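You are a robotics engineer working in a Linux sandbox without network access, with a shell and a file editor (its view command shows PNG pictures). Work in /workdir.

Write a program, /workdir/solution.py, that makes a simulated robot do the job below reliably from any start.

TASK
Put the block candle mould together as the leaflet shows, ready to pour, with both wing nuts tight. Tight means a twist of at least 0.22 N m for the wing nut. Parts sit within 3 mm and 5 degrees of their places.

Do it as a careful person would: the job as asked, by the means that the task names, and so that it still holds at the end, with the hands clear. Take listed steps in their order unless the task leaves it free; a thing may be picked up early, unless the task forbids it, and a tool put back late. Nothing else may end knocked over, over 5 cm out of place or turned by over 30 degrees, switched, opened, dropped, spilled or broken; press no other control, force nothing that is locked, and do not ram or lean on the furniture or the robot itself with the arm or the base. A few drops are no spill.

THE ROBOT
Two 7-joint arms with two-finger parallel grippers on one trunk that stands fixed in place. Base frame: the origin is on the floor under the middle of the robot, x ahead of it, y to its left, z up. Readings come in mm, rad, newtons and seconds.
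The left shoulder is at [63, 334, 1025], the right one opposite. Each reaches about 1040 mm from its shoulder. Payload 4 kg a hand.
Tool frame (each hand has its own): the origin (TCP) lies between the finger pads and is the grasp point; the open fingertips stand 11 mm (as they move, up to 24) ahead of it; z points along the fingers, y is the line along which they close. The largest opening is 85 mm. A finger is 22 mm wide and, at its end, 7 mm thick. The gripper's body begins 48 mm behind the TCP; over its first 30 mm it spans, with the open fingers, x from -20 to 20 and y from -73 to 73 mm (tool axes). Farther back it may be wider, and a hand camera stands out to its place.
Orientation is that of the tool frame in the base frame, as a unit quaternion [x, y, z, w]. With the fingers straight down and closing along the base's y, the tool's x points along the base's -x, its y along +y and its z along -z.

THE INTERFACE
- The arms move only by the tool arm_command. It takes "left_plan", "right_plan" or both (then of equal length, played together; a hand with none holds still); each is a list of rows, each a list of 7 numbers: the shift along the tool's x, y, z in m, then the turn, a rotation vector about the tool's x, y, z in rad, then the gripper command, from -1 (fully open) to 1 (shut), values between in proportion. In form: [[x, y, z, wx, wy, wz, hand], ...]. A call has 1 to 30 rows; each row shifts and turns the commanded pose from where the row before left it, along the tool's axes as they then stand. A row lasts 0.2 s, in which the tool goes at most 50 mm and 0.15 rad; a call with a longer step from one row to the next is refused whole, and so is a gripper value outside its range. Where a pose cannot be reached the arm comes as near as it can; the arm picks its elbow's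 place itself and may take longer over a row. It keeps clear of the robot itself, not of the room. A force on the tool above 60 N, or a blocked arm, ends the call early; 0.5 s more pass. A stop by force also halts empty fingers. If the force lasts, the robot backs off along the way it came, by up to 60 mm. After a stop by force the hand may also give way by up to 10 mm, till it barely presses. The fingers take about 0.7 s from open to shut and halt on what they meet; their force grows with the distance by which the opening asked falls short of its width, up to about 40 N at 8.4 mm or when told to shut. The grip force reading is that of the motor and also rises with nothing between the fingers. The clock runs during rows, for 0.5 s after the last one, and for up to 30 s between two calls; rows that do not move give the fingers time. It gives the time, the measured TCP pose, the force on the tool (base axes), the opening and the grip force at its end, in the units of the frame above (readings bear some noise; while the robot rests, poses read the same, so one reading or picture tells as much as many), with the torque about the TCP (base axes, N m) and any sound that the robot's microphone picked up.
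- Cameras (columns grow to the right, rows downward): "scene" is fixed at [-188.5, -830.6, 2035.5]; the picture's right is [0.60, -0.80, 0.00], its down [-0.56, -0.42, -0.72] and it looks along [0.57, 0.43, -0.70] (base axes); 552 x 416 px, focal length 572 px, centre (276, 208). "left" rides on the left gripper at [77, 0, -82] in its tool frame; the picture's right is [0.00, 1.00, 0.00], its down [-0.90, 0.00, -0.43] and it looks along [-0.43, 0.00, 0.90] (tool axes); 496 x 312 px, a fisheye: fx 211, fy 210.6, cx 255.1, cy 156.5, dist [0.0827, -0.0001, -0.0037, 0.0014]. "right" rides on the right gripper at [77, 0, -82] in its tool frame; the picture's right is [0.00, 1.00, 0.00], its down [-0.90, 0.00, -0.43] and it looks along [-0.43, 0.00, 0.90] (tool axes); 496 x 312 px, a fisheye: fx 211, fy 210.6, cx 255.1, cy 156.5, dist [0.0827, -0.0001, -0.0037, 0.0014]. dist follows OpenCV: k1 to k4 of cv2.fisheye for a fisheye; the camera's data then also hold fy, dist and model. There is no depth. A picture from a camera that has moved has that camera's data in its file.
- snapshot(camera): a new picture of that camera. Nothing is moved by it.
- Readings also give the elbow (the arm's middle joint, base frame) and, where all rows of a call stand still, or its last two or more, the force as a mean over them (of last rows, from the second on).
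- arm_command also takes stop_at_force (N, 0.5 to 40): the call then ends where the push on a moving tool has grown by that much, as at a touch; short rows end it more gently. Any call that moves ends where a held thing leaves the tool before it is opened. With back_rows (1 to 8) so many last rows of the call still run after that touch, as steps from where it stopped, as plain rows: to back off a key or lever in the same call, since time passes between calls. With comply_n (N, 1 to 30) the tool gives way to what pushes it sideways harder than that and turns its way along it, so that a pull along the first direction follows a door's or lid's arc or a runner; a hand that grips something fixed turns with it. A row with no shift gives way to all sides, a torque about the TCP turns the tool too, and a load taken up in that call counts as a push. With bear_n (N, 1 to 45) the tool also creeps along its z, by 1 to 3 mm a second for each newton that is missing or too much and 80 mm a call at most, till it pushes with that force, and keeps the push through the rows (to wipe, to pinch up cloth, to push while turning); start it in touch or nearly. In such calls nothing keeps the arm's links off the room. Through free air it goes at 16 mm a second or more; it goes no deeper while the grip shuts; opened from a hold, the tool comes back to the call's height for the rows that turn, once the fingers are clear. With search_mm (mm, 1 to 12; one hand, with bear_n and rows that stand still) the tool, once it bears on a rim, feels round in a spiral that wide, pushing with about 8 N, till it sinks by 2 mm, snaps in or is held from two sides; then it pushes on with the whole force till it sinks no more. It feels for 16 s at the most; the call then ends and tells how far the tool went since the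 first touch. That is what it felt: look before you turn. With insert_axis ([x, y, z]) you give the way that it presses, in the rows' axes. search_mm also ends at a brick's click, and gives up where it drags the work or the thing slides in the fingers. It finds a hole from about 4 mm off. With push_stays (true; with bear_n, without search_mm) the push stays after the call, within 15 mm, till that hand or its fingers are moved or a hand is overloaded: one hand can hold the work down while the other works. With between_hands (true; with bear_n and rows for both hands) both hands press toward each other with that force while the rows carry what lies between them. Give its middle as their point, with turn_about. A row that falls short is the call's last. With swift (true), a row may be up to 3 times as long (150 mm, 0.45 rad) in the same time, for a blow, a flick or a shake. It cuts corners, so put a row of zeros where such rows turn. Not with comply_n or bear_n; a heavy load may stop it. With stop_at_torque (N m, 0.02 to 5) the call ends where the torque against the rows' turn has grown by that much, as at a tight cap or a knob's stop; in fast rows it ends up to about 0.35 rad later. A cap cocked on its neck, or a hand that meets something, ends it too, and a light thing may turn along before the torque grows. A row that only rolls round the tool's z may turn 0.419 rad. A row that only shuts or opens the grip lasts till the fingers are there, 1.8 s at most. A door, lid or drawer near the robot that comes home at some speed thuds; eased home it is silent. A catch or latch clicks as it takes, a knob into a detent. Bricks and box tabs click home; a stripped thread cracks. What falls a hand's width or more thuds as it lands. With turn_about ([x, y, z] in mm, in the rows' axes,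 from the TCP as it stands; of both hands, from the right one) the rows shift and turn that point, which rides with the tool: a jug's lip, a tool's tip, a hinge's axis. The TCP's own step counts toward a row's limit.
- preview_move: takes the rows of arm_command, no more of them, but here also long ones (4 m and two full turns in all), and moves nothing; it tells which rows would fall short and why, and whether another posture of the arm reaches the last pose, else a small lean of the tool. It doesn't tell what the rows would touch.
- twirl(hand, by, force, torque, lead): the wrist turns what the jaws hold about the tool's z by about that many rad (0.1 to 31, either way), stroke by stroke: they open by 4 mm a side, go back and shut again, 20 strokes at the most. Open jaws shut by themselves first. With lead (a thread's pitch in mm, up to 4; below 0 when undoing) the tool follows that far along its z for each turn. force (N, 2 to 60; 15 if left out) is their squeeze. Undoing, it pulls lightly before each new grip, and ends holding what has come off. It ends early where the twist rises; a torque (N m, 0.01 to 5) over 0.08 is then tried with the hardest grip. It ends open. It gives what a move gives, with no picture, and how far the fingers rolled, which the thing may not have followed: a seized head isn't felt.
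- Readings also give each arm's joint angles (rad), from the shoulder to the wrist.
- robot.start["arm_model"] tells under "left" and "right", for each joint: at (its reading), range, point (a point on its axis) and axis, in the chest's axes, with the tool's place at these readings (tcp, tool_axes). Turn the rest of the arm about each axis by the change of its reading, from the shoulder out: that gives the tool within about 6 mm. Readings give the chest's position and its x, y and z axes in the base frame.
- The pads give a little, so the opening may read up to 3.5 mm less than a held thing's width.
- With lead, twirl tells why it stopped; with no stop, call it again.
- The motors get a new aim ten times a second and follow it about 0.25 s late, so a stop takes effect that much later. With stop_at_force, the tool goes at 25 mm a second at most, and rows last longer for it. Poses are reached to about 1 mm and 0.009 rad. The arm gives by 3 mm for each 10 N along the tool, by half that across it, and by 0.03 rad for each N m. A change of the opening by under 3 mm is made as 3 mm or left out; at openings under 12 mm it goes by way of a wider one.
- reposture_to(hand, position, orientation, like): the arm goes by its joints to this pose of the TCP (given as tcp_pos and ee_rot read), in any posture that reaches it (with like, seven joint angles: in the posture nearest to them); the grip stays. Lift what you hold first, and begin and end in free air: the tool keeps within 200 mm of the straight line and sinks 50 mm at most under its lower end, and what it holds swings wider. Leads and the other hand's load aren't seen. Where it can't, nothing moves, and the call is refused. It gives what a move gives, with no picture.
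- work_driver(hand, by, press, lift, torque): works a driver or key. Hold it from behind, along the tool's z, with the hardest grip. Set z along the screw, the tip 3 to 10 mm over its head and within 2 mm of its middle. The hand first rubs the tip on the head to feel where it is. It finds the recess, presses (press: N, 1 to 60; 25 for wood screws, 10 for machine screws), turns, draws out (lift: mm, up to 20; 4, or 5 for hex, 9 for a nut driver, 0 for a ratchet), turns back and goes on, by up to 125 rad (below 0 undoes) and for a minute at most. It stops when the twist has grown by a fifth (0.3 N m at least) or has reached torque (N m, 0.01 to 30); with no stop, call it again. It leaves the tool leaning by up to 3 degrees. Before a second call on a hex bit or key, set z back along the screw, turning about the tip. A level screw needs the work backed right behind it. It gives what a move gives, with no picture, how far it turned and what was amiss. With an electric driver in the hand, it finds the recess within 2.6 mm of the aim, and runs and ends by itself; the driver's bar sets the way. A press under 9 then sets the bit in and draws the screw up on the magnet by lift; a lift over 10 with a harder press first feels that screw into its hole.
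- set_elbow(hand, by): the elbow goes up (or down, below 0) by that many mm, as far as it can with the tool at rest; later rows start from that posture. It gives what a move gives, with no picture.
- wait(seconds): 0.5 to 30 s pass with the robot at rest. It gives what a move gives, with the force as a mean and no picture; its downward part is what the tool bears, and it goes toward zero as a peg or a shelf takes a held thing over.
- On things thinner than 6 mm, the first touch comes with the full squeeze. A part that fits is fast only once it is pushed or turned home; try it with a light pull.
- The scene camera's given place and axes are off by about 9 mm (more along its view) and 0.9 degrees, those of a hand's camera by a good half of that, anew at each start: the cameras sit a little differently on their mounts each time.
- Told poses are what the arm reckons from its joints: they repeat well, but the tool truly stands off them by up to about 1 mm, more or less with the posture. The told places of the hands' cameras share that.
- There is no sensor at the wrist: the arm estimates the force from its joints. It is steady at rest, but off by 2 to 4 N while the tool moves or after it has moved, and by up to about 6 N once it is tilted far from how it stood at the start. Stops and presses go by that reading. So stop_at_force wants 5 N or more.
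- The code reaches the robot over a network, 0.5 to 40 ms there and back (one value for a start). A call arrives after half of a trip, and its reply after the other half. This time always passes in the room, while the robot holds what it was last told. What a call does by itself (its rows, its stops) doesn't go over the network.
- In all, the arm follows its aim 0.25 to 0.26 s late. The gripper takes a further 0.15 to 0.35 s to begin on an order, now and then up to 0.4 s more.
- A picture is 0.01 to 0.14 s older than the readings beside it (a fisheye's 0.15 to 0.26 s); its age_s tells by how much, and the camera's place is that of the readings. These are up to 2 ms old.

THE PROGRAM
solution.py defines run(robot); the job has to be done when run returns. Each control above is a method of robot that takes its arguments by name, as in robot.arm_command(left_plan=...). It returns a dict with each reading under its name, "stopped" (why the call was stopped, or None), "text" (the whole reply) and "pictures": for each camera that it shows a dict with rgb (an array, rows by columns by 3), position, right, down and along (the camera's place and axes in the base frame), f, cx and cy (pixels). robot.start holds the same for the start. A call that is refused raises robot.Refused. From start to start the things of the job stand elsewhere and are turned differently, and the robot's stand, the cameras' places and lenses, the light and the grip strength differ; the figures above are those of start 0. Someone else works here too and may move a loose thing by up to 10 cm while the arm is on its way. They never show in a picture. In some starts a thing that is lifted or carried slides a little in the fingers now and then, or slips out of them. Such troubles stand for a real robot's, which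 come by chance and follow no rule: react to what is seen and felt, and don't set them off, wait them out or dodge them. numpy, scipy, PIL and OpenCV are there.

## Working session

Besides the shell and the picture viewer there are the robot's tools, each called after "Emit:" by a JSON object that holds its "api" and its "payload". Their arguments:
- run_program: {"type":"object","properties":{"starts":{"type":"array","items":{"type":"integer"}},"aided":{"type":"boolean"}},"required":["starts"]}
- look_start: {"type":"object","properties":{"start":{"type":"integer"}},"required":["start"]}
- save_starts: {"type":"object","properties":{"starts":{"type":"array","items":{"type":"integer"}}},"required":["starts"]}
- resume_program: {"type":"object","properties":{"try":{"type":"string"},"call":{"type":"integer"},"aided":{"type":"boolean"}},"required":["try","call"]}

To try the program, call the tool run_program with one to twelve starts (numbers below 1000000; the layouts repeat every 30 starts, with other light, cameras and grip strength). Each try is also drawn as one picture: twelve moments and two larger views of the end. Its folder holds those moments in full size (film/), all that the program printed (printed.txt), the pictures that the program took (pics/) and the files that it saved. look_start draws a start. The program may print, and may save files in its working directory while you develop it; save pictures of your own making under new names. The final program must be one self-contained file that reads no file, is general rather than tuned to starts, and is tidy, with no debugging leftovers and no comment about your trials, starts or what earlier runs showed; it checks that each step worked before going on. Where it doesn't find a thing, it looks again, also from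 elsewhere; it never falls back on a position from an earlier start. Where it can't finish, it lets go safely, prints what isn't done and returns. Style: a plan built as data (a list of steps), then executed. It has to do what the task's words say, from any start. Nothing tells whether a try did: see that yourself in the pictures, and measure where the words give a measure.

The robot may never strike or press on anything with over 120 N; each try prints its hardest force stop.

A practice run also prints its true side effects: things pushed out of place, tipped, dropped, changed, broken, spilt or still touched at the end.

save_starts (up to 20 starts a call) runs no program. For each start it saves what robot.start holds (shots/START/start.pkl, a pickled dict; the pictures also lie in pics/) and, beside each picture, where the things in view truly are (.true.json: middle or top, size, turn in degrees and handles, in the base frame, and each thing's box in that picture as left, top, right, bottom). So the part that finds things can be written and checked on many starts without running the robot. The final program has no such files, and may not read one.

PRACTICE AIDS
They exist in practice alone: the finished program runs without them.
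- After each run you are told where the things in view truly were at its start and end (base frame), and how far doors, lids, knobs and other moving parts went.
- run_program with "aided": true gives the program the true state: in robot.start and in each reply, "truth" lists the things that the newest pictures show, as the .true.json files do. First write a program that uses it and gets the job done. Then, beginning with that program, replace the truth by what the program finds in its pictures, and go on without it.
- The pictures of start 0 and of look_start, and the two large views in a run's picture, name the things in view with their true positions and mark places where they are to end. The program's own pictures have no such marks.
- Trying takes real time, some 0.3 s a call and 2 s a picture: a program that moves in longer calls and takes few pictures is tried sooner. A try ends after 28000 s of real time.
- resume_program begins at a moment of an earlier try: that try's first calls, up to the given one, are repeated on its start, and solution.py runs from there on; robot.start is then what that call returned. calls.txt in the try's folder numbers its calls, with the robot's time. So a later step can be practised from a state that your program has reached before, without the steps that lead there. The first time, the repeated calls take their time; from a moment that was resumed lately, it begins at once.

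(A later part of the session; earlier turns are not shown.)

```bash
cd /workdir && cat build.sh lg.sh && cat dev/footer.py && cat dev/t5.py dev/t7.py dev/x3.py dev/off.py dev/sv.py dev/ed.py
```

```text
#!/bin/bash
# ./build.sh [debug [RUN STEP [experiment.py]]]   (env STOP=n: skip steps from n on)
cd /workdir; cat src/[a-y]_*.py > solution.py
[ "$1" = debug ] && cat dev/footer.py >> solution.py
[ -n "$2" ] && python3 dev/embed.py $2 $3 >> solution.py
[ -n "$4" ] && cat $4 >> solution.py
[ -n "$STOP" ] && echo "_STOP = $STOP" >> solution.py
python3 -m py_compile solution.py && wc -l solution.py
#!/bin/bash
# lg.sh RUN [from-step] [lines]: compact log
sed -n "/=== step ${2:-2} /,\$p" /workdir/runs/$1/log.txt | grep -v '^ *view\|>sight\|>update\|>locate\|>insert\|>put\|^ *base True\|Q0.45.*\[\]$' | sed "s/  */ /g; s/\[ /[/g; s/\. / /g; s/\.\]/]/g; s/stopped in row//; s/(right hand): //; s/{'stop_at_force': /F/; s/{'stop_at_torque': /Q/; s/ w[0-9.]* at([^)]*)//; s/ \[\]\$//" | grep -v '^ play Q.*w 1[34].[0-9]$' | cut -c1-150 | head -${3:-400}


# ------------------------------------------------------------------ development only
import pickle, time, traceback, os
np.set_printoptions(suppress=True, precision=2, linewidth=250)
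_L = open('log.txt', 'a'); _N = [0]; _J = [None]; _depth = [0]; _calls = [0]; _last = [{}]
def log(*a): print('  ' * _depth[0], *a, file=_L, flush=True)
def six(p): return np.r_[p[:3, 3], heading(p), tilt(p)]
def _wrap(cls, name, post=None):
    f = getattr(cls, name)
    def g(self, *a, **k):
        log(f'>{name}', *[x if isinstance(x, str) else x.name if isinstance(x, Part) else
            f'{x.part.name} w{x.grip.width} at{x.grip.at} lean{180 - tilt(x.tool):.0f} c{x.cost:.1f}' if isinstance(x, Hold) else '' for x in a], f'[call {_calls[0]} t{_last[0].get("clock")}]')
        _depth[0] += 1
        try:
            r = f(self, *a, **k)
            if post: post(self, r, *a)
            elif isinstance(r, (bool, np.bool_)): log('=', r)
            return r
        except Exception as e:
            log('!!', type(e).__name__, e); raise
        finally: _depth[0] -= 1
    setattr(cls, name, g)
def true_near(name, pose):
    key = {'wide band': 'wide', 'narrow band': 'narrow'}.get(name, name)
    c = [t for t in _last[0].get('truth_', []) if key in t['name'] and 'yaw' in t]
    if not c: return ''
    t = min(c, key=lambda t: np.hypot(*(np.array(t['centre'][:2]) - (pose @ frame(14.25 * (name == 'half')))[:2, 3])))
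    p = frame(*t['centre'][:2], t['foot_top_z'][0], t['yaw']) @ frame(-14.25 * (name == 'half'))
    return f'TRUE {six(p)[:4]} tilt {t["tilt"]}'
def _load(self, r, view, *a):
    p = self.load(); w = view.tool @ p.pose
    log('load', r, six(w), 'm%.2f' % self.vision.match(p, [view], p.pose), 'inhand', difference(np.eye(4), np.linalg.inv(p.pose))[:3], true_near(p.name, w))
_wrap(Job, 'sight_load', _load)
_wrap(Job, 'sight_base', lambda s, r, v: log('base', r, six(s.base.pose), 'm%.2f' % s.vision.match(s.base, [v], s.base.pose), true_near('base', s.base.pose)))
_wrap(Job, 'gap', lambda s, r, h, seat: log('gap %.1f' % r, difference(s.base.pose @ h.place, h.part.pose), six(h.part.pose), 'm%.2f' % _stat[0], true_near(h.part.name, h.part.pose)))
_stat = [0]; _mt = Vision.match
def _ma(self, *a):
    _stat[0] = _mt(self, *a); return _stat[0]
Vision.match = _ma
_wrap(Job, 'locate', lambda s, r, p, *a: log('at', six(p.pose), true_near(p.name, p.pose)))
_wrap(Job, 'survey', lambda s, r: log('mount', difference(CAMERA, s.vision.mount)))
_wrap(Job, 'take', lambda s, r, h: log('=', r, six(h.part.pose), 'w', s.arm.width, true_near(h.part.name, h.part.pose)))
for _n in 'update set_down make_room aim lower insert put recover press press_seal press_half tighten draw_near withdraw'.split(): _wrap(Job, _n)
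_wrap(Arm, 'reposture'); _wrap(Arm, 'wiggle', lambda s, r: log('z', s.tool[2, 3]))
_read, _play, _look, _match, _init = Arm.read, Arm.play, Arm.look, Vision.match, Job.__init__
def _rd(self, reply):
    _read(self, reply); t = _last[0].get('truth_', []); _last[0] = dict(reply, truth_=t)
Arm.read = _rd
def _pl(self, steps, **k):
    try: return _play(self, steps, **k)
    finally:
        d = _last[0]; sound = [l for l in d['text'].split('\n') if 'sound' in l or 'hear' in l]
        if k and (d['stopped'] or len(steps) < 0 or 'stop_at_torque' in k) or d['stopped'] or sound:
            log('play', k, np.round(self.tool[:3, 3], 1), 'yaw%.0f' % tool_yaw(self.tool), 'f', d['right_force'], 'T', self.torque, 'w', self.width, (d['stopped'] or '')[:40], sound, *(['SLIP', _J[0].load().name, 'moved', np.round((self.tool @ _J[0].load().pose - _J[0].origin)[:3, 3])] if _J[0] and _J[0].load() and 'left the' in (d['stopped'] or '') else []))
Arm.play = _pl
class _Robot:
    def __init__(s, r): s._r = r; s.start = r.start; s.Refused = r.Refused
    def __getattr__(s, n):
        def f(**k):
            _calls[0] += 1; d = getattr(s._r, n)(**k)
            if n == 'snapshot': _last[0]['truth_'] = d.get('truth') or []; s.pic = d
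            return d
        return f
def _lk(self):
    v = _look(self); j = _J[0]; d = self.robot.pic; _N[0] += 1
    pickle.dump(dict(pic=d['pictures']['right'], p=v.tool[:3, 3], R=v.tool[:3, :3], w=self.width, truth=d.get('truth'),
                     mount=j.vision.mount, parts=[(p.name, p.pose, p.held, {k: getattr(p.shape, k) for k in ('edges', 'solids')}) for p in j.vision.parts]),
                open(f'v{_N[0]:03d}.pkl', 'wb'))
    log(f'view {_N[0]} call {_calls[0]}', np.round(v.tool[:3, 3], 1), 'j', np.round(_last[0]['right_joint angles'], 1))
    return v
Arm.look = _lk
def _state(j):
    b = j.base.shape
    return dict(mount=j.vision.mount, parts=[(p.name, p.pose) for p in j.vision.parts], filled=j.filled, opening=j.arm.opening,
                shape=dict(edges=b.edges, solids=b.solids, inside=b.inside, outside=b.outside, contrast=b.contrast), paint=b.paint.__name__)
def _restore(j, d):
    K = kit(); parts = []
    for name, pose in d['parts']:
        p = [k for k in K if k.name == name][0]; K.remove(p); p.pose = None if pose is None else np.array(pose); parts.append(p)
    j.vision.parts = parts; j.base = parts[0]; j.vision.mount = np.array(d['mount'])
    j.filled = [np.array(v) for v in d['filled']]; j.arm.opening = d['opening']
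    if 'shape' in d: j.base.shape = replace(j.base.shape, paint=globals()[d['paint']], **{k: np.array(v) if k != 'contrast' else v for k, v in d['shape'].items()})
_RESUME = None; _EXP = None; _STOP = 99
def _in(self, robot):
    _init(self, robot); _J[0] = self
    if _RESUME: _restore(self, _RESUME); _calls[0] = _RESUME['call']
Job.__init__ = _in
def _step(i, f):
    def g(job, *a):
        if _RESUME and i < _RESUME['step'] or i >= _STOP: return
        pickle.dump(dict(_state(job), step=i, call=_calls[0]), open(f'state{i}.pkl', 'wb'))
        log(f'=== step {i} call {_calls[0]} t{_last[0].get("clock")}')
        if _EXP:
            _EXP(job); raise SystemExit
        f(job, *a)
    return g
PLAN0 = PLAN
PLAN = [(s[0], _step(i, getattr(Job, s[1].__name__)), *[replace(a, finish=getattr(Job, a.finish.__name__)) if isinstance(a, Seat) and a.finish else a for a in s[2:]]) for i, s in enumerate(PLAN)]
def tru(job, *names):
    job.arm.look()
    for t in _last[0].get('truth_', []):
        if any(n in t['name'] for n in names) and 'yaw' in t: log('TRUE', t['name'], t['centre'], t['yaw'], 'tilt', t['tilt'], t['foot_top_z'])
    log('tool', np.round(job.arm.tool[:3, 3], 1), 'f', _last[0]['right_force'], 'w', job.arm.width)
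_run = run
def run(robot):
    try: _run(_Robot(robot))
    except SystemExit: pass
    except Exception: log(traceback.format_exc()); print(traceback.format_exc()[-600:])
import sys,time;sys.path.insert(0,'/workdir/dev')
from off import *
from kin import truth
N={'base':'mould base','leaflet':'leaflet','seal':'mould seal','wide band':'wide clamp band','narrow band':'narrow clamp band','half':'mould half','bridge':'mould bridge','funnel':'filling funnel','nut':'wing nut','pin':'wick pin'}
SE=[('seal',[frame(z=31)],1,180),('half',[frame(z=20),frame(z=20,yaw=180)],12,360),('half',[frame(z=20),frame(z=20,yaw=180)],12,360),('wide band',[frame(z=48)],34,180),('narrow band',[frame(z=82)],28,180),('drag',0,0,0),('bridge',[frame(z=110)],23,360),
 ('nut',[frame(ROD,z=126),frame(-ROD,z=126)],7,1),('nut',[frame(ROD,z=126),frame(-ROD,z=126)],7,1),('pin',[frame(z=23)],97,1),('funnel',[frame(POUR,z=106)],14,1)]
for s in range(30):
    t0=time.time();T=list(truth(s));parts=kit()
    for p in parts:
        c=[t for t in T if t['name']==N[p.name]]
        if c: T.remove(c[0]);p.pose=tpose(c[0])
    V=Vision(parts);base=parts[0];filled=[];out=[]
    for n,places,lead,per in SE:
        if n=='drag':
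            d=[np.hypot(*((base.pose@frame(x))[:2,3]-SHOULDER[:2])) for x in (-ROD,ROD)]
            if max(d)>630:
                g=base.grips[int(np.argmax(d))];hs=[h for h in holds(base) if h.grip is g and h.turn==0]
                for h in hs: h.cost+=cramp(V,h,base.pose,h.grip.spare,0)
                h=min(hs,key=lambda h:h.cost);out.append(f'DRAG{np.round(d)} {h.cost:.0f} y{tool_yaw(base.pose@h.tool):.0f} l{180-tilt(h.tool):.0f}');base.pose=frame(630-max(d))@base.pose
            continue
        c=[p for p in parts if p.name==n and p.pose is not None]
        if not c: out.append('-');continue
        pl=[q@frame(yaw=t) for q in places for t in turns(per) if not any(np.allclose(q,f) or (per==1 and offset(q,f)<1) for f in filled)]
        h=best_hold(V,c,base.pose,pl,lead)
        if h is None: out.append(n.upper()+'!!');parts.remove(c[0]);continue
        out.append(f'{n[:3]} g{list(h.part.grips).index(h.grip)} l{180-tilt(h.tool):.0f} c{h.cost:.0f}')
        filled.append(h.place);parts.remove(h.part);base.shape=base.shape.joined(h.part.shape,frame(z=16) if n=='seal' else frame(z=-6)@h.place if n=='nut' else h.place,False)
    print(s,'|'.join(out),round(time.time()-t0,1))
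"""survey test: order of parts"""
import sys;sys.path.insert(0,'/workdir/dev')
from sv import *
mounts=pickle.load(open('dev/mounts.pkl','rb'))
def sets():
    for s in (102,105,109):
        yield s,[loadview(f'runs/017_start{s}/sv{i}.pkl') for i in range(5)],*mounts[s]
    for run,n in (('018_start0',24),('018_start4',11)):
        V,_=scene(run,n);yield run,[scene(run,k)[1] for k in range(1,6)],V.mount,V.parts[0].pose
N={'nut':'wing nut','pin':'wick pin'}
for s,sv,mount,bp in sets():
    T=truths(sv);K=kit();V=Vision(K);V.mount=mount;K[0].pose=bp;out=[]
    order=[p for p in K if p.name not in('base','nut','pin')]+[p for p in K if p.name=='pin']+[p for p in K if p.name=='nut']
    for p in order:
        if p.name in N:
            c=[]
            for g in V.guesses(p,sv,WORKSPACE,p.levels[0]):
                pose,m=V.refined(p,sv,g)
                e=err(p,pose,T,N[p.name]) if N[p.name] in T else [99]*4
                if m: c.append((m,np.hypot(*e[:2])))
            c.sort(reverse=True);out.append(p.name+' '+' '.join('%.1f(%.0f)'%x for x in c[:4]))
        V.find(p,sv,WORKSPACE)
    print(s,' | '.join(out))
def _drops(job):
    rng = np.random.default_rng(int(abs(job.base.pose[0, 3]) * 1000)); arm = job.arm
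    for step in PLAN0:
        if len(step) < 4: continue
        name, seat = step[2:]
        parts = [p for p in job.vision.parts if p.name == name and p.pose is not None and not getattr(p, 'done', 0)]
        places = [place @ frame(yaw=t) for place in seat.places for t in turns(seat.period)]
        try:
            for _ in range(2):
                hold = best_hold(job.vision, parts, job.base.pose, places, seat.lead, seat.short)
                if hold is None or job.take(hold): break
            else: continue
            if hold is None: log('NOHOLD', name); continue
            part = hold.part; part.done = 1; job.lift(hold)
            goal = raised(job.base.pose @ hold.place @ np.linalg.inv(part.pose), seat.lead + 4)
            up = job.way_up(arm.tool); way = up[1:] + crossing(up[-1], job.way_up(goal)[-1])
            k = int(rng.integers(1, len(up) - 1)) if rng.random() < .8 else int(rng.integers(len(up) - 2, len(way) - 2))
            way = [arm.tool] + way[:k + 4]; rows = []
            for i, (a, b) in enumerate(zip(way, way[1:])):
                d = difference(a, b); n = int(max(np.linalg.norm(d[:3]) / 45, np.linalg.norm(d[3:]) / 8.5)) + 1
                o = arm.opening if i < k else min(hold.grip.width + 9, 85)
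                rows += [[*(d[:3] / 1000 / n).tolist(), *np.radians(d[3:] / n).tolist(), float(1 - 2 * o / OPEN)]] * n
            at = way[min(k + 1, len(way) - 1)] @ part.pose
            arm.read(arm.robot.arm_command(right_plan=rows[:30])); arm.opening = o
            job.release(o); part.pose = None; job.rise(); arm.grip(OPEN); arm.robot.wait(seconds=3)
            x, y = at[:2, 3]; x = min(x, 720)
            log('DROP', name, 'from', np.round(at[:3, 3]), 'origin', np.round(job.origin[:3, 3]), 'first', _N[0] + 1)
            for dx, dy, h, yaw in ((-30, 0, 200, 0), (-60, 70, 190, -35), (-60, -70, 190, 35)):
                job.view_from(x + dx, y + dy, h, yaw)
            key = name.split()[0]
            for t in _last[0].get('truth_', []):
                if key in t['name'] and 'yaw' in t: log('LANDS', t['name'], t['centre'], t['yaw'], 'tilt', t['tilt'], t['foot_top_z'])
        except Trouble as e:
            log('TROUBLE', name, e)
            if job.load(): p = job.release(OPEN); p.pose = None
            job.rise()
PLAN = PLAN[:2] + [('drops', _drops)]
"""offline access to the program's modules"""
import glob,pickle,sys,types,numpy as np,cv2
np.set_printoptions(suppress=True,precision=2,linewidth=200)
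code=''.join(open(f).read() for f in sorted(glob.glob('/workdir/src/[a-y]_*.py')))
S=types.ModuleType('sol');sys.modules['sol']=S;exec(compile(code,'sol','exec'),S.__dict__)
globals().update({k:v for k,v in S.__dict__.items() if not k.startswith('__')})
def loadview(f):
    d=pickle.load(open(f,'rb'));T=np.eye(4);T[:3,:3]=d['R'];T[:3,3]=d['p'];v=View(d['pic'],T,d['w']);v.truth=d.get('truth');v.name=f;v.d=d;return v
def gam(im,g=.75): return (255*(np.clip(im,0,255)/255.)**g).astype(np.uint8)
def grid(ims,n):
    ims=list(ims)
    while len(ims)%n: ims.append(np.zeros_like(ims[0]))
    return np.vstack([np.hstack(ims[i:i+n]) for i in range(0,len(ims),n)])
def draw(V,v,items,f=4,size=(100,100),centre=None,txt=''):
    """items: (part,pose) pairs"""
    im=gam(cv2.resize(v.image[...,::-1],None,fx=f,fy=f,interpolation=cv2.INTER_CUBIC));c=None
    for k,(part,pose) in enumerate(items):
        P,n=V.visible_edges(v,part,pose);uv=v.project(apply(V.from_camera(v,part,pose),P))
        if c is None: a=v.project(apply(V.from_camera(v,part,pose),part.shape.edges[:,:3]));c=(a.min(0)+a.max(0))/2
        for p in uv: cv2.circle(im,tuple(np.int32(np.round(((p+.5)*f-.5)*16))),18,[(0,255,0),(0,0,255),(255,0,255),(255,255,0)][k%4],-1,cv2.LINE_AA,4)
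    if centre is not None: c=centre
    x=int(np.clip(c[0]-size[0]/2,0,496-size[0]));y=int(np.clip(c[1]-size[1]/2,0,312-size[1]))
    im=im[int(y*f):int(y*f)+int(size[1]*f),int(x*f):int(x*f)+int(size[0]*f)].copy();cv2.putText(im,txt,(4,16),0,.5,(0,255,255),1,cv2.LINE_AA);return im

def tpose(t):
    n=t['name'];P=frame(t['centre'][0],t['centre'][1],t['foot_top_z'][0],t['yaw'])
    if 'half' in n: P=P@frame(-14.25)
    if 'leaflet' in n: P=P@frame(0,-96)
    return P
def truths(views):
    T={}
    for v in views:
        for t in v.truth:
            if 'yaw' not in t: continue
            L=T.setdefault(t['name'],[])
            if not any(np.hypot(*(np.array(t['centre'][:2])-u['centre'][:2]))<15 for u in L): L.append(t)
    return T
def err(part,pose,T,name):
    ds=[difference(tpose(t),pose) for t in T[name]];d=min(ds,key=lambda d:np.hypot(*d[:2]))
    if part.shape.period: 
        t=T[name][int(np.argmin([np.hypot(*d[:2]) for d in ds]))];a=wrapped(heading(pose)-t['yaw'],part.shape.period)
    else: a=0
    return np.r_[d[:3],a]
"""show saved views with overlays: sv.py run n1 n2 ... [-p names] [-f zoom] [-s w,h] [-raw]"""
import sys;sys.path.insert(0,'/workdir/dev')
from off import *
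def scene(run,n):
    v=loadview(f'/workdir/runs/{run}/v{int(n):03d}.pkl');K=kit();parts=[]
    for name,pose,held,sh in v.d['parts']:
        p=[k for k in K if k.name==name][0];K.remove(p);p.pose,p.held=pose,held
        p.shape=replace(p.shape,edges=sh['edges'],solids=sh['solids']);parts.append(p)
    V=Vision(parts);V.mount=v.d['mount'];return V,v
if __name__=='__main__':
    a=sys.argv[1:];opt={}
    for k in ('-p','-f','-s','-c','-n'):
        if k in a: i=a.index(k);opt[k]=a[i+1];del a[i:i+2]
    raw='-raw' in a;a=[x for x in a if x!='-raw'];ims=[];run=a[0]
    for n in a[1:]:
        if '_' in n: run=n;continue
        V,v=scene(run,n);f=float(opt.get('-f',1));size=eval(opt.get('-s','496,312'))
        items=[(p,p.pose) for nm in opt.get('-p','').split(',') if nm for p in V.parts if p.name.startswith(nm) and p.pose is not None]
        items.sort(key=lambda i:(not i[0].held,np.hypot(*(i[1]-v.tool)[:2,3])))
        c=eval(opt['-c']) if '-c' in opt else None
        if items and c is None:
            px=V.pixels(v,*items[0],items[0][0].shape.edges);c=(px.min(0)+px.max(0))/2
        ims.append(draw(V,v,[] if raw else items,f,size,c if c is not None else (248,156),f'{run[-6:]}:{n}'))
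    cv2.imwrite('/workdir/view/a.png',grid(ims,int(opt.get('-n',max(1,int(1500//ims[0].shape[1]))))))
"""tiny editor: edit(path); sub(a,b); between(a,b,new); edit(None) saves"""
path=None
def edit(p):
    global s,path
    if path: open(path,'w').write(s)
    path=p
    if p: s=open(p).read()
def sub(a,b):
    global s
    assert s.count(a)==1,(s.count(a),a);s=s.replace(a,b)
def between(a,b,new):
    global s
    i=s.index(a);j=s.index(b,i) if b else len(s);s=s[:i]+new+s[j:]
```

```bash
cd /workdir && cat dev/drops.py dev/t16.py dev/t19.py dev/t14.py dev/t18.py; ls dev runs | head -120
```

```text
"""the induced drops: list of dicts(run,name,n,at,truth)"""
import sys;sys.path.insert(0,'/workdir/dev')
from sv import *
import re,os
C={'half':(14.25,0,45),'seal':(0,0,6),'wide band':(0,0,7),'narrow band':(0,0,7),'bridge':(0,0,5),'nut':(0,0,10.5),'pin':(0,0,56.5),'funnel':(0,0,33.5)}
def drops(pat='026'):
    out=[]
    for f in sorted(glob.glob(f'/workdir/runs/{pat}_*/log.txt')):
        run=f.split('/')[-2]
        for l in open(f):
            m=re.match(r'\s*DROP (.*) from \[(.*)\] origin \[(.*)\] first (\d+)',l)
            if not m: continue
            d=dict(run=run,name=m[1],at=np.array(m[2].split(),float),n=int(m[4]));key=m[1].split()[0]
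            P=[pickle.load(open(f'/workdir/runs/{run}/v{k:03d}.pkl','rb')) for k in (d['n']-2,d['n'],d['n']+1,d['n']+2)]
            T=[t for p in P[1:] for t in p['truth'] if key in t['name'] and 'yaw' in t]
            known=[apply(q[1],[C[q[0]]])[0] for q in P[1]['parts'] if q[0]==m[1] and q[1] is not None]
            known+=[o['truth']['centre'] for o in out if o['run']==run and o['name']==m[1] and o['truth']]
            T=[t for t in T if not any(np.linalg.norm(np.array(k)-t['centre'])<6 for k in known)]
            d['truth']=min(T,key=lambda t:np.hypot(*(t['centre']-d['at'])[:2])) if T else None
            out.append(d)
    return out
if not os.path.exists('/workdir/dev/drops.pkl'): pickle.dump(drops(),open('/workdir/dev/drops.pkl','wb'))
D=pickle.load(open('/workdir/dev/drops.pkl','rb'))
if __name__=='__main__':
    ims=[]
    for d in D:
        t=d['truth']
        if t and t['tilt']>3 and d['name'].split()[0] in sys.argv[1].split(','):
            V,v=scene(d['run'],d['n']);c=v.project(apply(np.linalg.inv(v.tool@V.mount),[t['centre']]))[0]
            ims.append(draw(V,v,[],2,(124,110),c,'%s:%d t%d'%(d['run'][9:],d['n'],t['tilt'])))
    cv2.imwrite('view/a.png',grid(ims,6))
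"""prototype of the search for fallen parts"""
import sys;sys.path.insert(0,'/workdir/dev')
from drops import *
import time
from itertools import product
def filling(solids,n,rng):
    size=solids[:,1]-solids[:,0];k=rng.choice(len(solids),n,p=size.prod(1)/size.prod(1).sum())
    return solids[k,0]+rng.random((n,3))*size[k]
def prep(V,v,part):
    paint=part.shape.paint(*v.image.transpose(2,0,1)).clip(0)
    free=np.zeros(paint.shape,np.float32);cv2.circle(free,(int(v.lens['cx']),int(v.lens['cy'])),int(1.1*v.lens['f']),1,-1)
    free[[0,-1]]=0;free[:,[0,-1]]=0
    for b in v.fingers[:10]:
        cv2.fillConvexPoly(free,cv2.convexHull(np.int32(v.project(apply(np.linalg.inv(V.mount),skin([b],20))))),0)
    free=cv2.erode(free,np.ones((5,5)))
    back=cv2.GaussianBlur(paint*free,(0,0),25)/(cv2.GaussianBlur(free,(0,0),25)+1e-3)
    L=np.tanh((paint-back)/LEVEL[part.name]-.5)*free
    g=np.sqrt(v.slopes[...,0]+v.slopes[...,2]);g=g/(g+12);g=(g-cv2.GaussianBlur(g,(0,0),5))*free
    return np.float32(L),np.float32(g)
LEVEL={'seal':.3,'wide band':.25,'narrow band':.25,'half':.15,'bridge':.2,'nut':.15,'pin':.15,'funnel':.2}
def search(V,part,views,area,true=None):
    rng=np.random.default_rng(0);sh=part.shape
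    body=filling(sh.solids[:3] if part.name=='pin' else sh.solids,60,rng);centre=(body.min(0)+body.max(0))/2;radius=np.sqrt(((body-centre)**2).sum(1).mean())
    rim=sh.outline(np.array([200.,0,50]))[:,:3];rim=rim[rng.permutation(len(rim))[:80]]
    if part.name=='pin': rim=line((0,0,0),(0,0,97))[:,:3]
    maps=[prep(V,v,part) for v in views];cams=[np.linalg.inv(v.tool@V.mount) for v in views]
    spots=np.stack(np.mgrid[area[0]:area[1]:4,area[2]:area[3]:4,TABLE+5:TABLE+130:5],-1).astype(float);spots=spots.reshape(-1,spots.shape[2],3)
    sc=sum(np.sqrt(sample(cv2.GaussianBlur(L.clip(0),(0,0),.6*radius),v.project(apply(c,spots)))) for (L,g),v,c in zip(maps,views,cams)).ravel();spots=spots.reshape(-1,3)
    seeds=[]
    for _ in range(12):
        p=spots[sc.argmax()];sc[np.linalg.norm(spots-p,axis=1)<2*radius+15]=0
        if V.room(p[None],but=part)>3: seeds.append(p)
        if len(seeds)==3: break
    def score(poses,blur):
        tot=0
        for (L,g),v,c in zip(maps,views,cams):
            px=v.project(apply(c@poses,body-centre));d=px-px.mean(1,keepdims=True);cov=np.einsum('nia,nib->nab',d,d)/len(body)
            area=np.sqrt(np.linalg.det(cov))*(np.linalg.norm((c@poses)[:,:3,3],axis=1)/v.lens['f']/radius)**2
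            tot=tot+sample(cv2.GaussianBlur(L,(0,0),blur),px).mean(1)*area*3+EW*sample(cv2.GaussianBlur(g,(0,0),blur),v.project(apply(c@poses,rim-centre))).mean(1)
        return tot
    found=[]
    for p in seeds:
        poses=twist(np.hstack([p+rng.normal(0,.2*radius,(6000,3)),Rotation.random(6000,rng).as_rotvec(degrees=True)]))
        sc=score(poses,1.5);keep=[]
        ax=poses[:,:3,2];ax2=poses[:,:3,0]
        for _ in range(16):
            k=sc.argmax();keep.append(poses[k]);dx=ax2@ax2[k]
            sc[(ax@ax[k]>.87)&((dx if sh.period==360 else abs(dx) if sh.period==180 else 1)>.8)]=-9
        poses=np.array(keep)
        for spread,blur in ((1,1.5),(.7,1.2),(.5,1),(.35,.8),(.2,.6)):
            kids=poses[:,None]@twist(np.r_[np.zeros((1,6)),rng.normal(0,spread,(199,6))*(3,3,3,8,8,8)])
            sc=score(kids.reshape(-1,4,4),blur).reshape(len(poses),-1);poses=kids[np.arange(len(poses)),sc.argmax(1)]
        found+=list(zip(sc.max(1),poses@frame(*-centre)))
    found=sorted(found,key=lambda f:-f[0])[:12];res=[]
    for s,pose in found:
        for spread in (.5,.25):
            pose=V.sweep(part,views,pose,pose@frame(*centre)@twist(np.r_[np.zeros((1,6)),rng.normal(0,spread,(399,6))*(3,3,3,8,8,8)])@frame(*-centre))
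        pose=V.fit(part,views,pose,(5,5,5,10,10,10*(sh.period!=ROUND)),pivot=frame(*centre))
        h=V.hits(part,views,pose);s2=score((pose@frame(*centre))[None],.6)[0]
        res.append((s2*max((h-1/3).sum(),0),s2,h.mean() if len(h) else 0,pose))
    return sorted(res,key=lambda r:-r[0])
EW=2
if __name__=='__main__':
    K={p.name:p for p in kit()};ims=[]
    for d in D:
        t=d['truth']
        if not t or t['centre'][2]<900 or d['name'].split()[0] not in sys.argv[1].split(',') or (t['tilt']<=3)!=('up' in sys.argv): continue
        V,v=scene(d['run'],d['n']);views=[v]+[scene(d['run'],d['n']+k)[1] for k in (1,2)]
        part=[p for p in V.parts if p.name==d['name'] and p.pose is None][-1];part.shape=K[part.name].shape
        for p in V.parts[:1]: p.shape=K[p.name].shape
        t0=time.time();x,y=t['centre'][:2];res=search(V,part,views,(x-70,x+70,y-70,y+70))
        def e(r): return np.linalg.norm((apply(r[3],part.shape.edges[:,:3]).min(0)+apply(r[3],part.shape.edges[:,:3]).max(0))/2-t['centre']),min(abs(tilt(r[3])-t['tilt']),abs(180-tilt(r[3])-t['tilt']) if 'band' in part.name or part.name=='bridge' else 999)
        good=[i for i,r in enumerate(res) if e(r)[0]<3.5 and e(r)[1]<8]
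        if not res: print(d['run'][9:],d['n'],'none');continue
        print(d['run'][9:],d['n'],d['name'][:6],'t%d'%t['tilt'],'OK ' if good[:1]==[0] else 'BAD','e%.1f/%.0f'%e(res[0]),'s%.2f m%.2f'%res[0][1:3],'rank',good[:1],['s%.2f m%.2f'%res[i][1:3] for i in good[:1] if i],'%.0fs'%(time.time()-t0),flush=True)
        ims.append(draw(V,v,[(part,res[0][3])],2,(124,110),v.project(apply(np.linalg.inv(v.tool@V.mount),[t['centre']]))[0],'%s:%d t%d'%(d['run'][9:],d['n'],t['tilt'])))
    cv2.imwrite('view/%s.png'%sys.argv[1][:3],grid(ims,6))
import sys;sys.path.insert(0,'/workdir/dev')
from sv import *
import re
ims=[]
for s in (5,9,13,27,8,28):
    run=f'029_start{s}';L=open(f'runs/{run}/log.txt').read().split('>aim pin')[1];ns=[int(x) for x in re.findall(r'view (\d+)',L)[:2]]
    V,v=scene(run,ns[1]);p=[p for p in V.parts if p.name=='pin'][0];p.shape=pin_shape()
    c=V.pixels(v,p,p.pose,np.array([[0,0,45.]]))[0]
    ims+=[draw(V,v,[],5,(24,80),c,str(s)),draw(V,v,[(p,p.pose)],5,(24,80),c)]
cv2.imwrite('view/a.png',grid(ims,12))
"""in-hand search with a disturbed prior: t14.py names"""
import sys;sys.path.insert(0,'/workdir/dev')
from t13 import *
import os
names=sys.argv[1].split(',');E={};K={p.name:p for p in kit()}
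if not os.path.exists('dev/carry.pkl'):
    pickle.dump([(run,)+tuple(c) for run in sorted(os.listdir('runs')) if run[:3] in('024','025') for c in carries(run)],open('dev/carry.pkl','wb'))
def search(V,p,v,w,fam):
    pads,down=frame(z=fingertip(w)-8),-v.tool[2,:3]*(1,0,1);options=[]
    for sinkings,turnings,play,credit in fam:
        moves=twist([(*s*down,0,t,0) for s,t in product(sinkings,turnings)])
        pose=V.sweep(p,[v],p.pose,pads@moves@np.linalg.inv(pads)@p.pose)
        pose=V.fit(p,[v],pose,play,pivot=np.linalg.inv(p.pose)@pads)
        options.append((credit*max((V.hits(p,[v],pose)-1/3).sum(),0),pose))
    return max(options,key=lambda o:o[0])[1]
F=(1,.7,.5,.03,.03,.1);T=np.arange(-14,14.1,.5)
FAM={'firm':[([0],[0],F,1)],
     'turn':[([0],[0],F,1),([0],T,(.7,.7,.5,.03,.5,.1),.9)],
     'both':[([0],[0],F,1),([0],T,(.7,.7,.5,.03,.5,.1),.9),(range(-2,8),T[::2],(.7,.7,.7,.03,.5,.1),.8)]}
for run,name,n0,ns in pickle.load(open('dev/carry.pkl','rb')):
    if name.split()[0] not in names and names!=['all']: continue
    V,v=scene(run,ns[0][0]);p=[p for p in V.parts if p.held][0]
    if name!='seal': p.shape=K[name].shape
    w=v.tool@p.pose;c=apply(w,[C[name]])[0];t=true_in(v,name,c)
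    if not t or t['tilt']>1: continue
    true=np.linalg.inv(v.tool)@frame(*t['centre'],heading(w))@frame(*-np.array(C[name]))
    pads,down=frame(z=fingertip(v.d['w'])-8),-v.tool[2,:3]*(1,0,1)
    for sink,turn in ((0,0),(0,5),(0,-5),(-5,0),(-3,8)):
        for k,fam in FAM.items():
            p.pose=pads@twist([*sink*down,0,turn,0])@np.linalg.inv(pads)@true
            e=(v.tool@search(V,p,v,v.d['w'],fam)-v.tool@true)[:3,3]
            E.setdefault(name,{}).setdefault((sink,turn),{}).setdefault(k,[]).append((np.hypot(*e[:2]),abs(e[2])))
for name,a in E.items():
    print(name,len(a[0,0]['firm']))
    for d,b in a.items(): print('  ',d,' | '.join('%s xy %.1f bad %d z %.1f'%(k,np.median(np.array(e)[:,0]),(np.array(e)[:,0]>2.5).sum(),np.median(np.array(e)[:,1])) for k,e in b.items()))
import sys;sys.path.insert(0,'/workdir/dev')
from sv import *
ims=[]
for run,ns in (('029_start29',(29,30)),('029_start27',None)):
    if ns is None:
        import re
        L=open(f'runs/{run}/log.txt').read().split('>gap seal')[2];ns=[int(x) for x in re.findall(r'view (\d+)',L)[:2]]
    for n in ns:
        V,v=scene(run,n);p=[p for p in V.parts if p.name=='seal'][0];p.shape=seal_shape()
        ims+=[draw(V,v,[],4,(90,80),V.pixels(v,p,p.pose,p.shape.edges).mean(0)),draw(V,v,[(p,p.pose)],4,(90,80),V.pixels(v,p,p.pose,p.shape.edges).mean(0))]
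cv2.imwrite('view/a.png',grid(ims,4))
dev:
carry.pkl
drops.pkl
drops.py
e1.py
e10.py
e11.py
e12.py
e13.py
e14.py
e2.py
e3.py
e4.py
e5.py
e6.py
e7.py
e8.py
e9.py
ed.py
embed.py
fit0.py
footer.py
kin.py
lib0.py
m1.py
m2.py
m3.py
meas.py
mounts.pkl
off.py
par0.pkl
par1.pkl
par2.pkl
plot.py
show.py
src_029
summ.py
summ2.py
sv.py
t1.py
t10.py
t11.py
t12.py
t13.py
t14.py
t15.py
t16.py
t17.py
t18.py
t19.py
t2.py
t20.py
t21.py
t3.py
t4.py
t5.py
t6.py
t7.py
t8.py
t9.py
vis.py
x1.py
x2.py
x3.py
x4.py

runs:
003_start4
004_start4
005_start4
006_start4
007_start4
008_start4
009_start4
010_start4
011_start4
012_start4
013_start4
014_start4
015_start4
016_start4
017_start100
017_start101
017_start102
017_start103
017_start104
017_start105
017_start106
017_start107
017_start108
017_start109
017_start110
017_start111
018_start0
018_start4
019_start4
020_start4
021_start4
022_start0
022_start4
022_start7
023_start0
023_start4
023_start7
024_start0
024_start13
024_start2
024_start22
024_start4
024_start7
025_start1
025_start10
025_start14
025_start18
025_start2
025_start3
025_start5
025_start6
025_start8
025_start9
```

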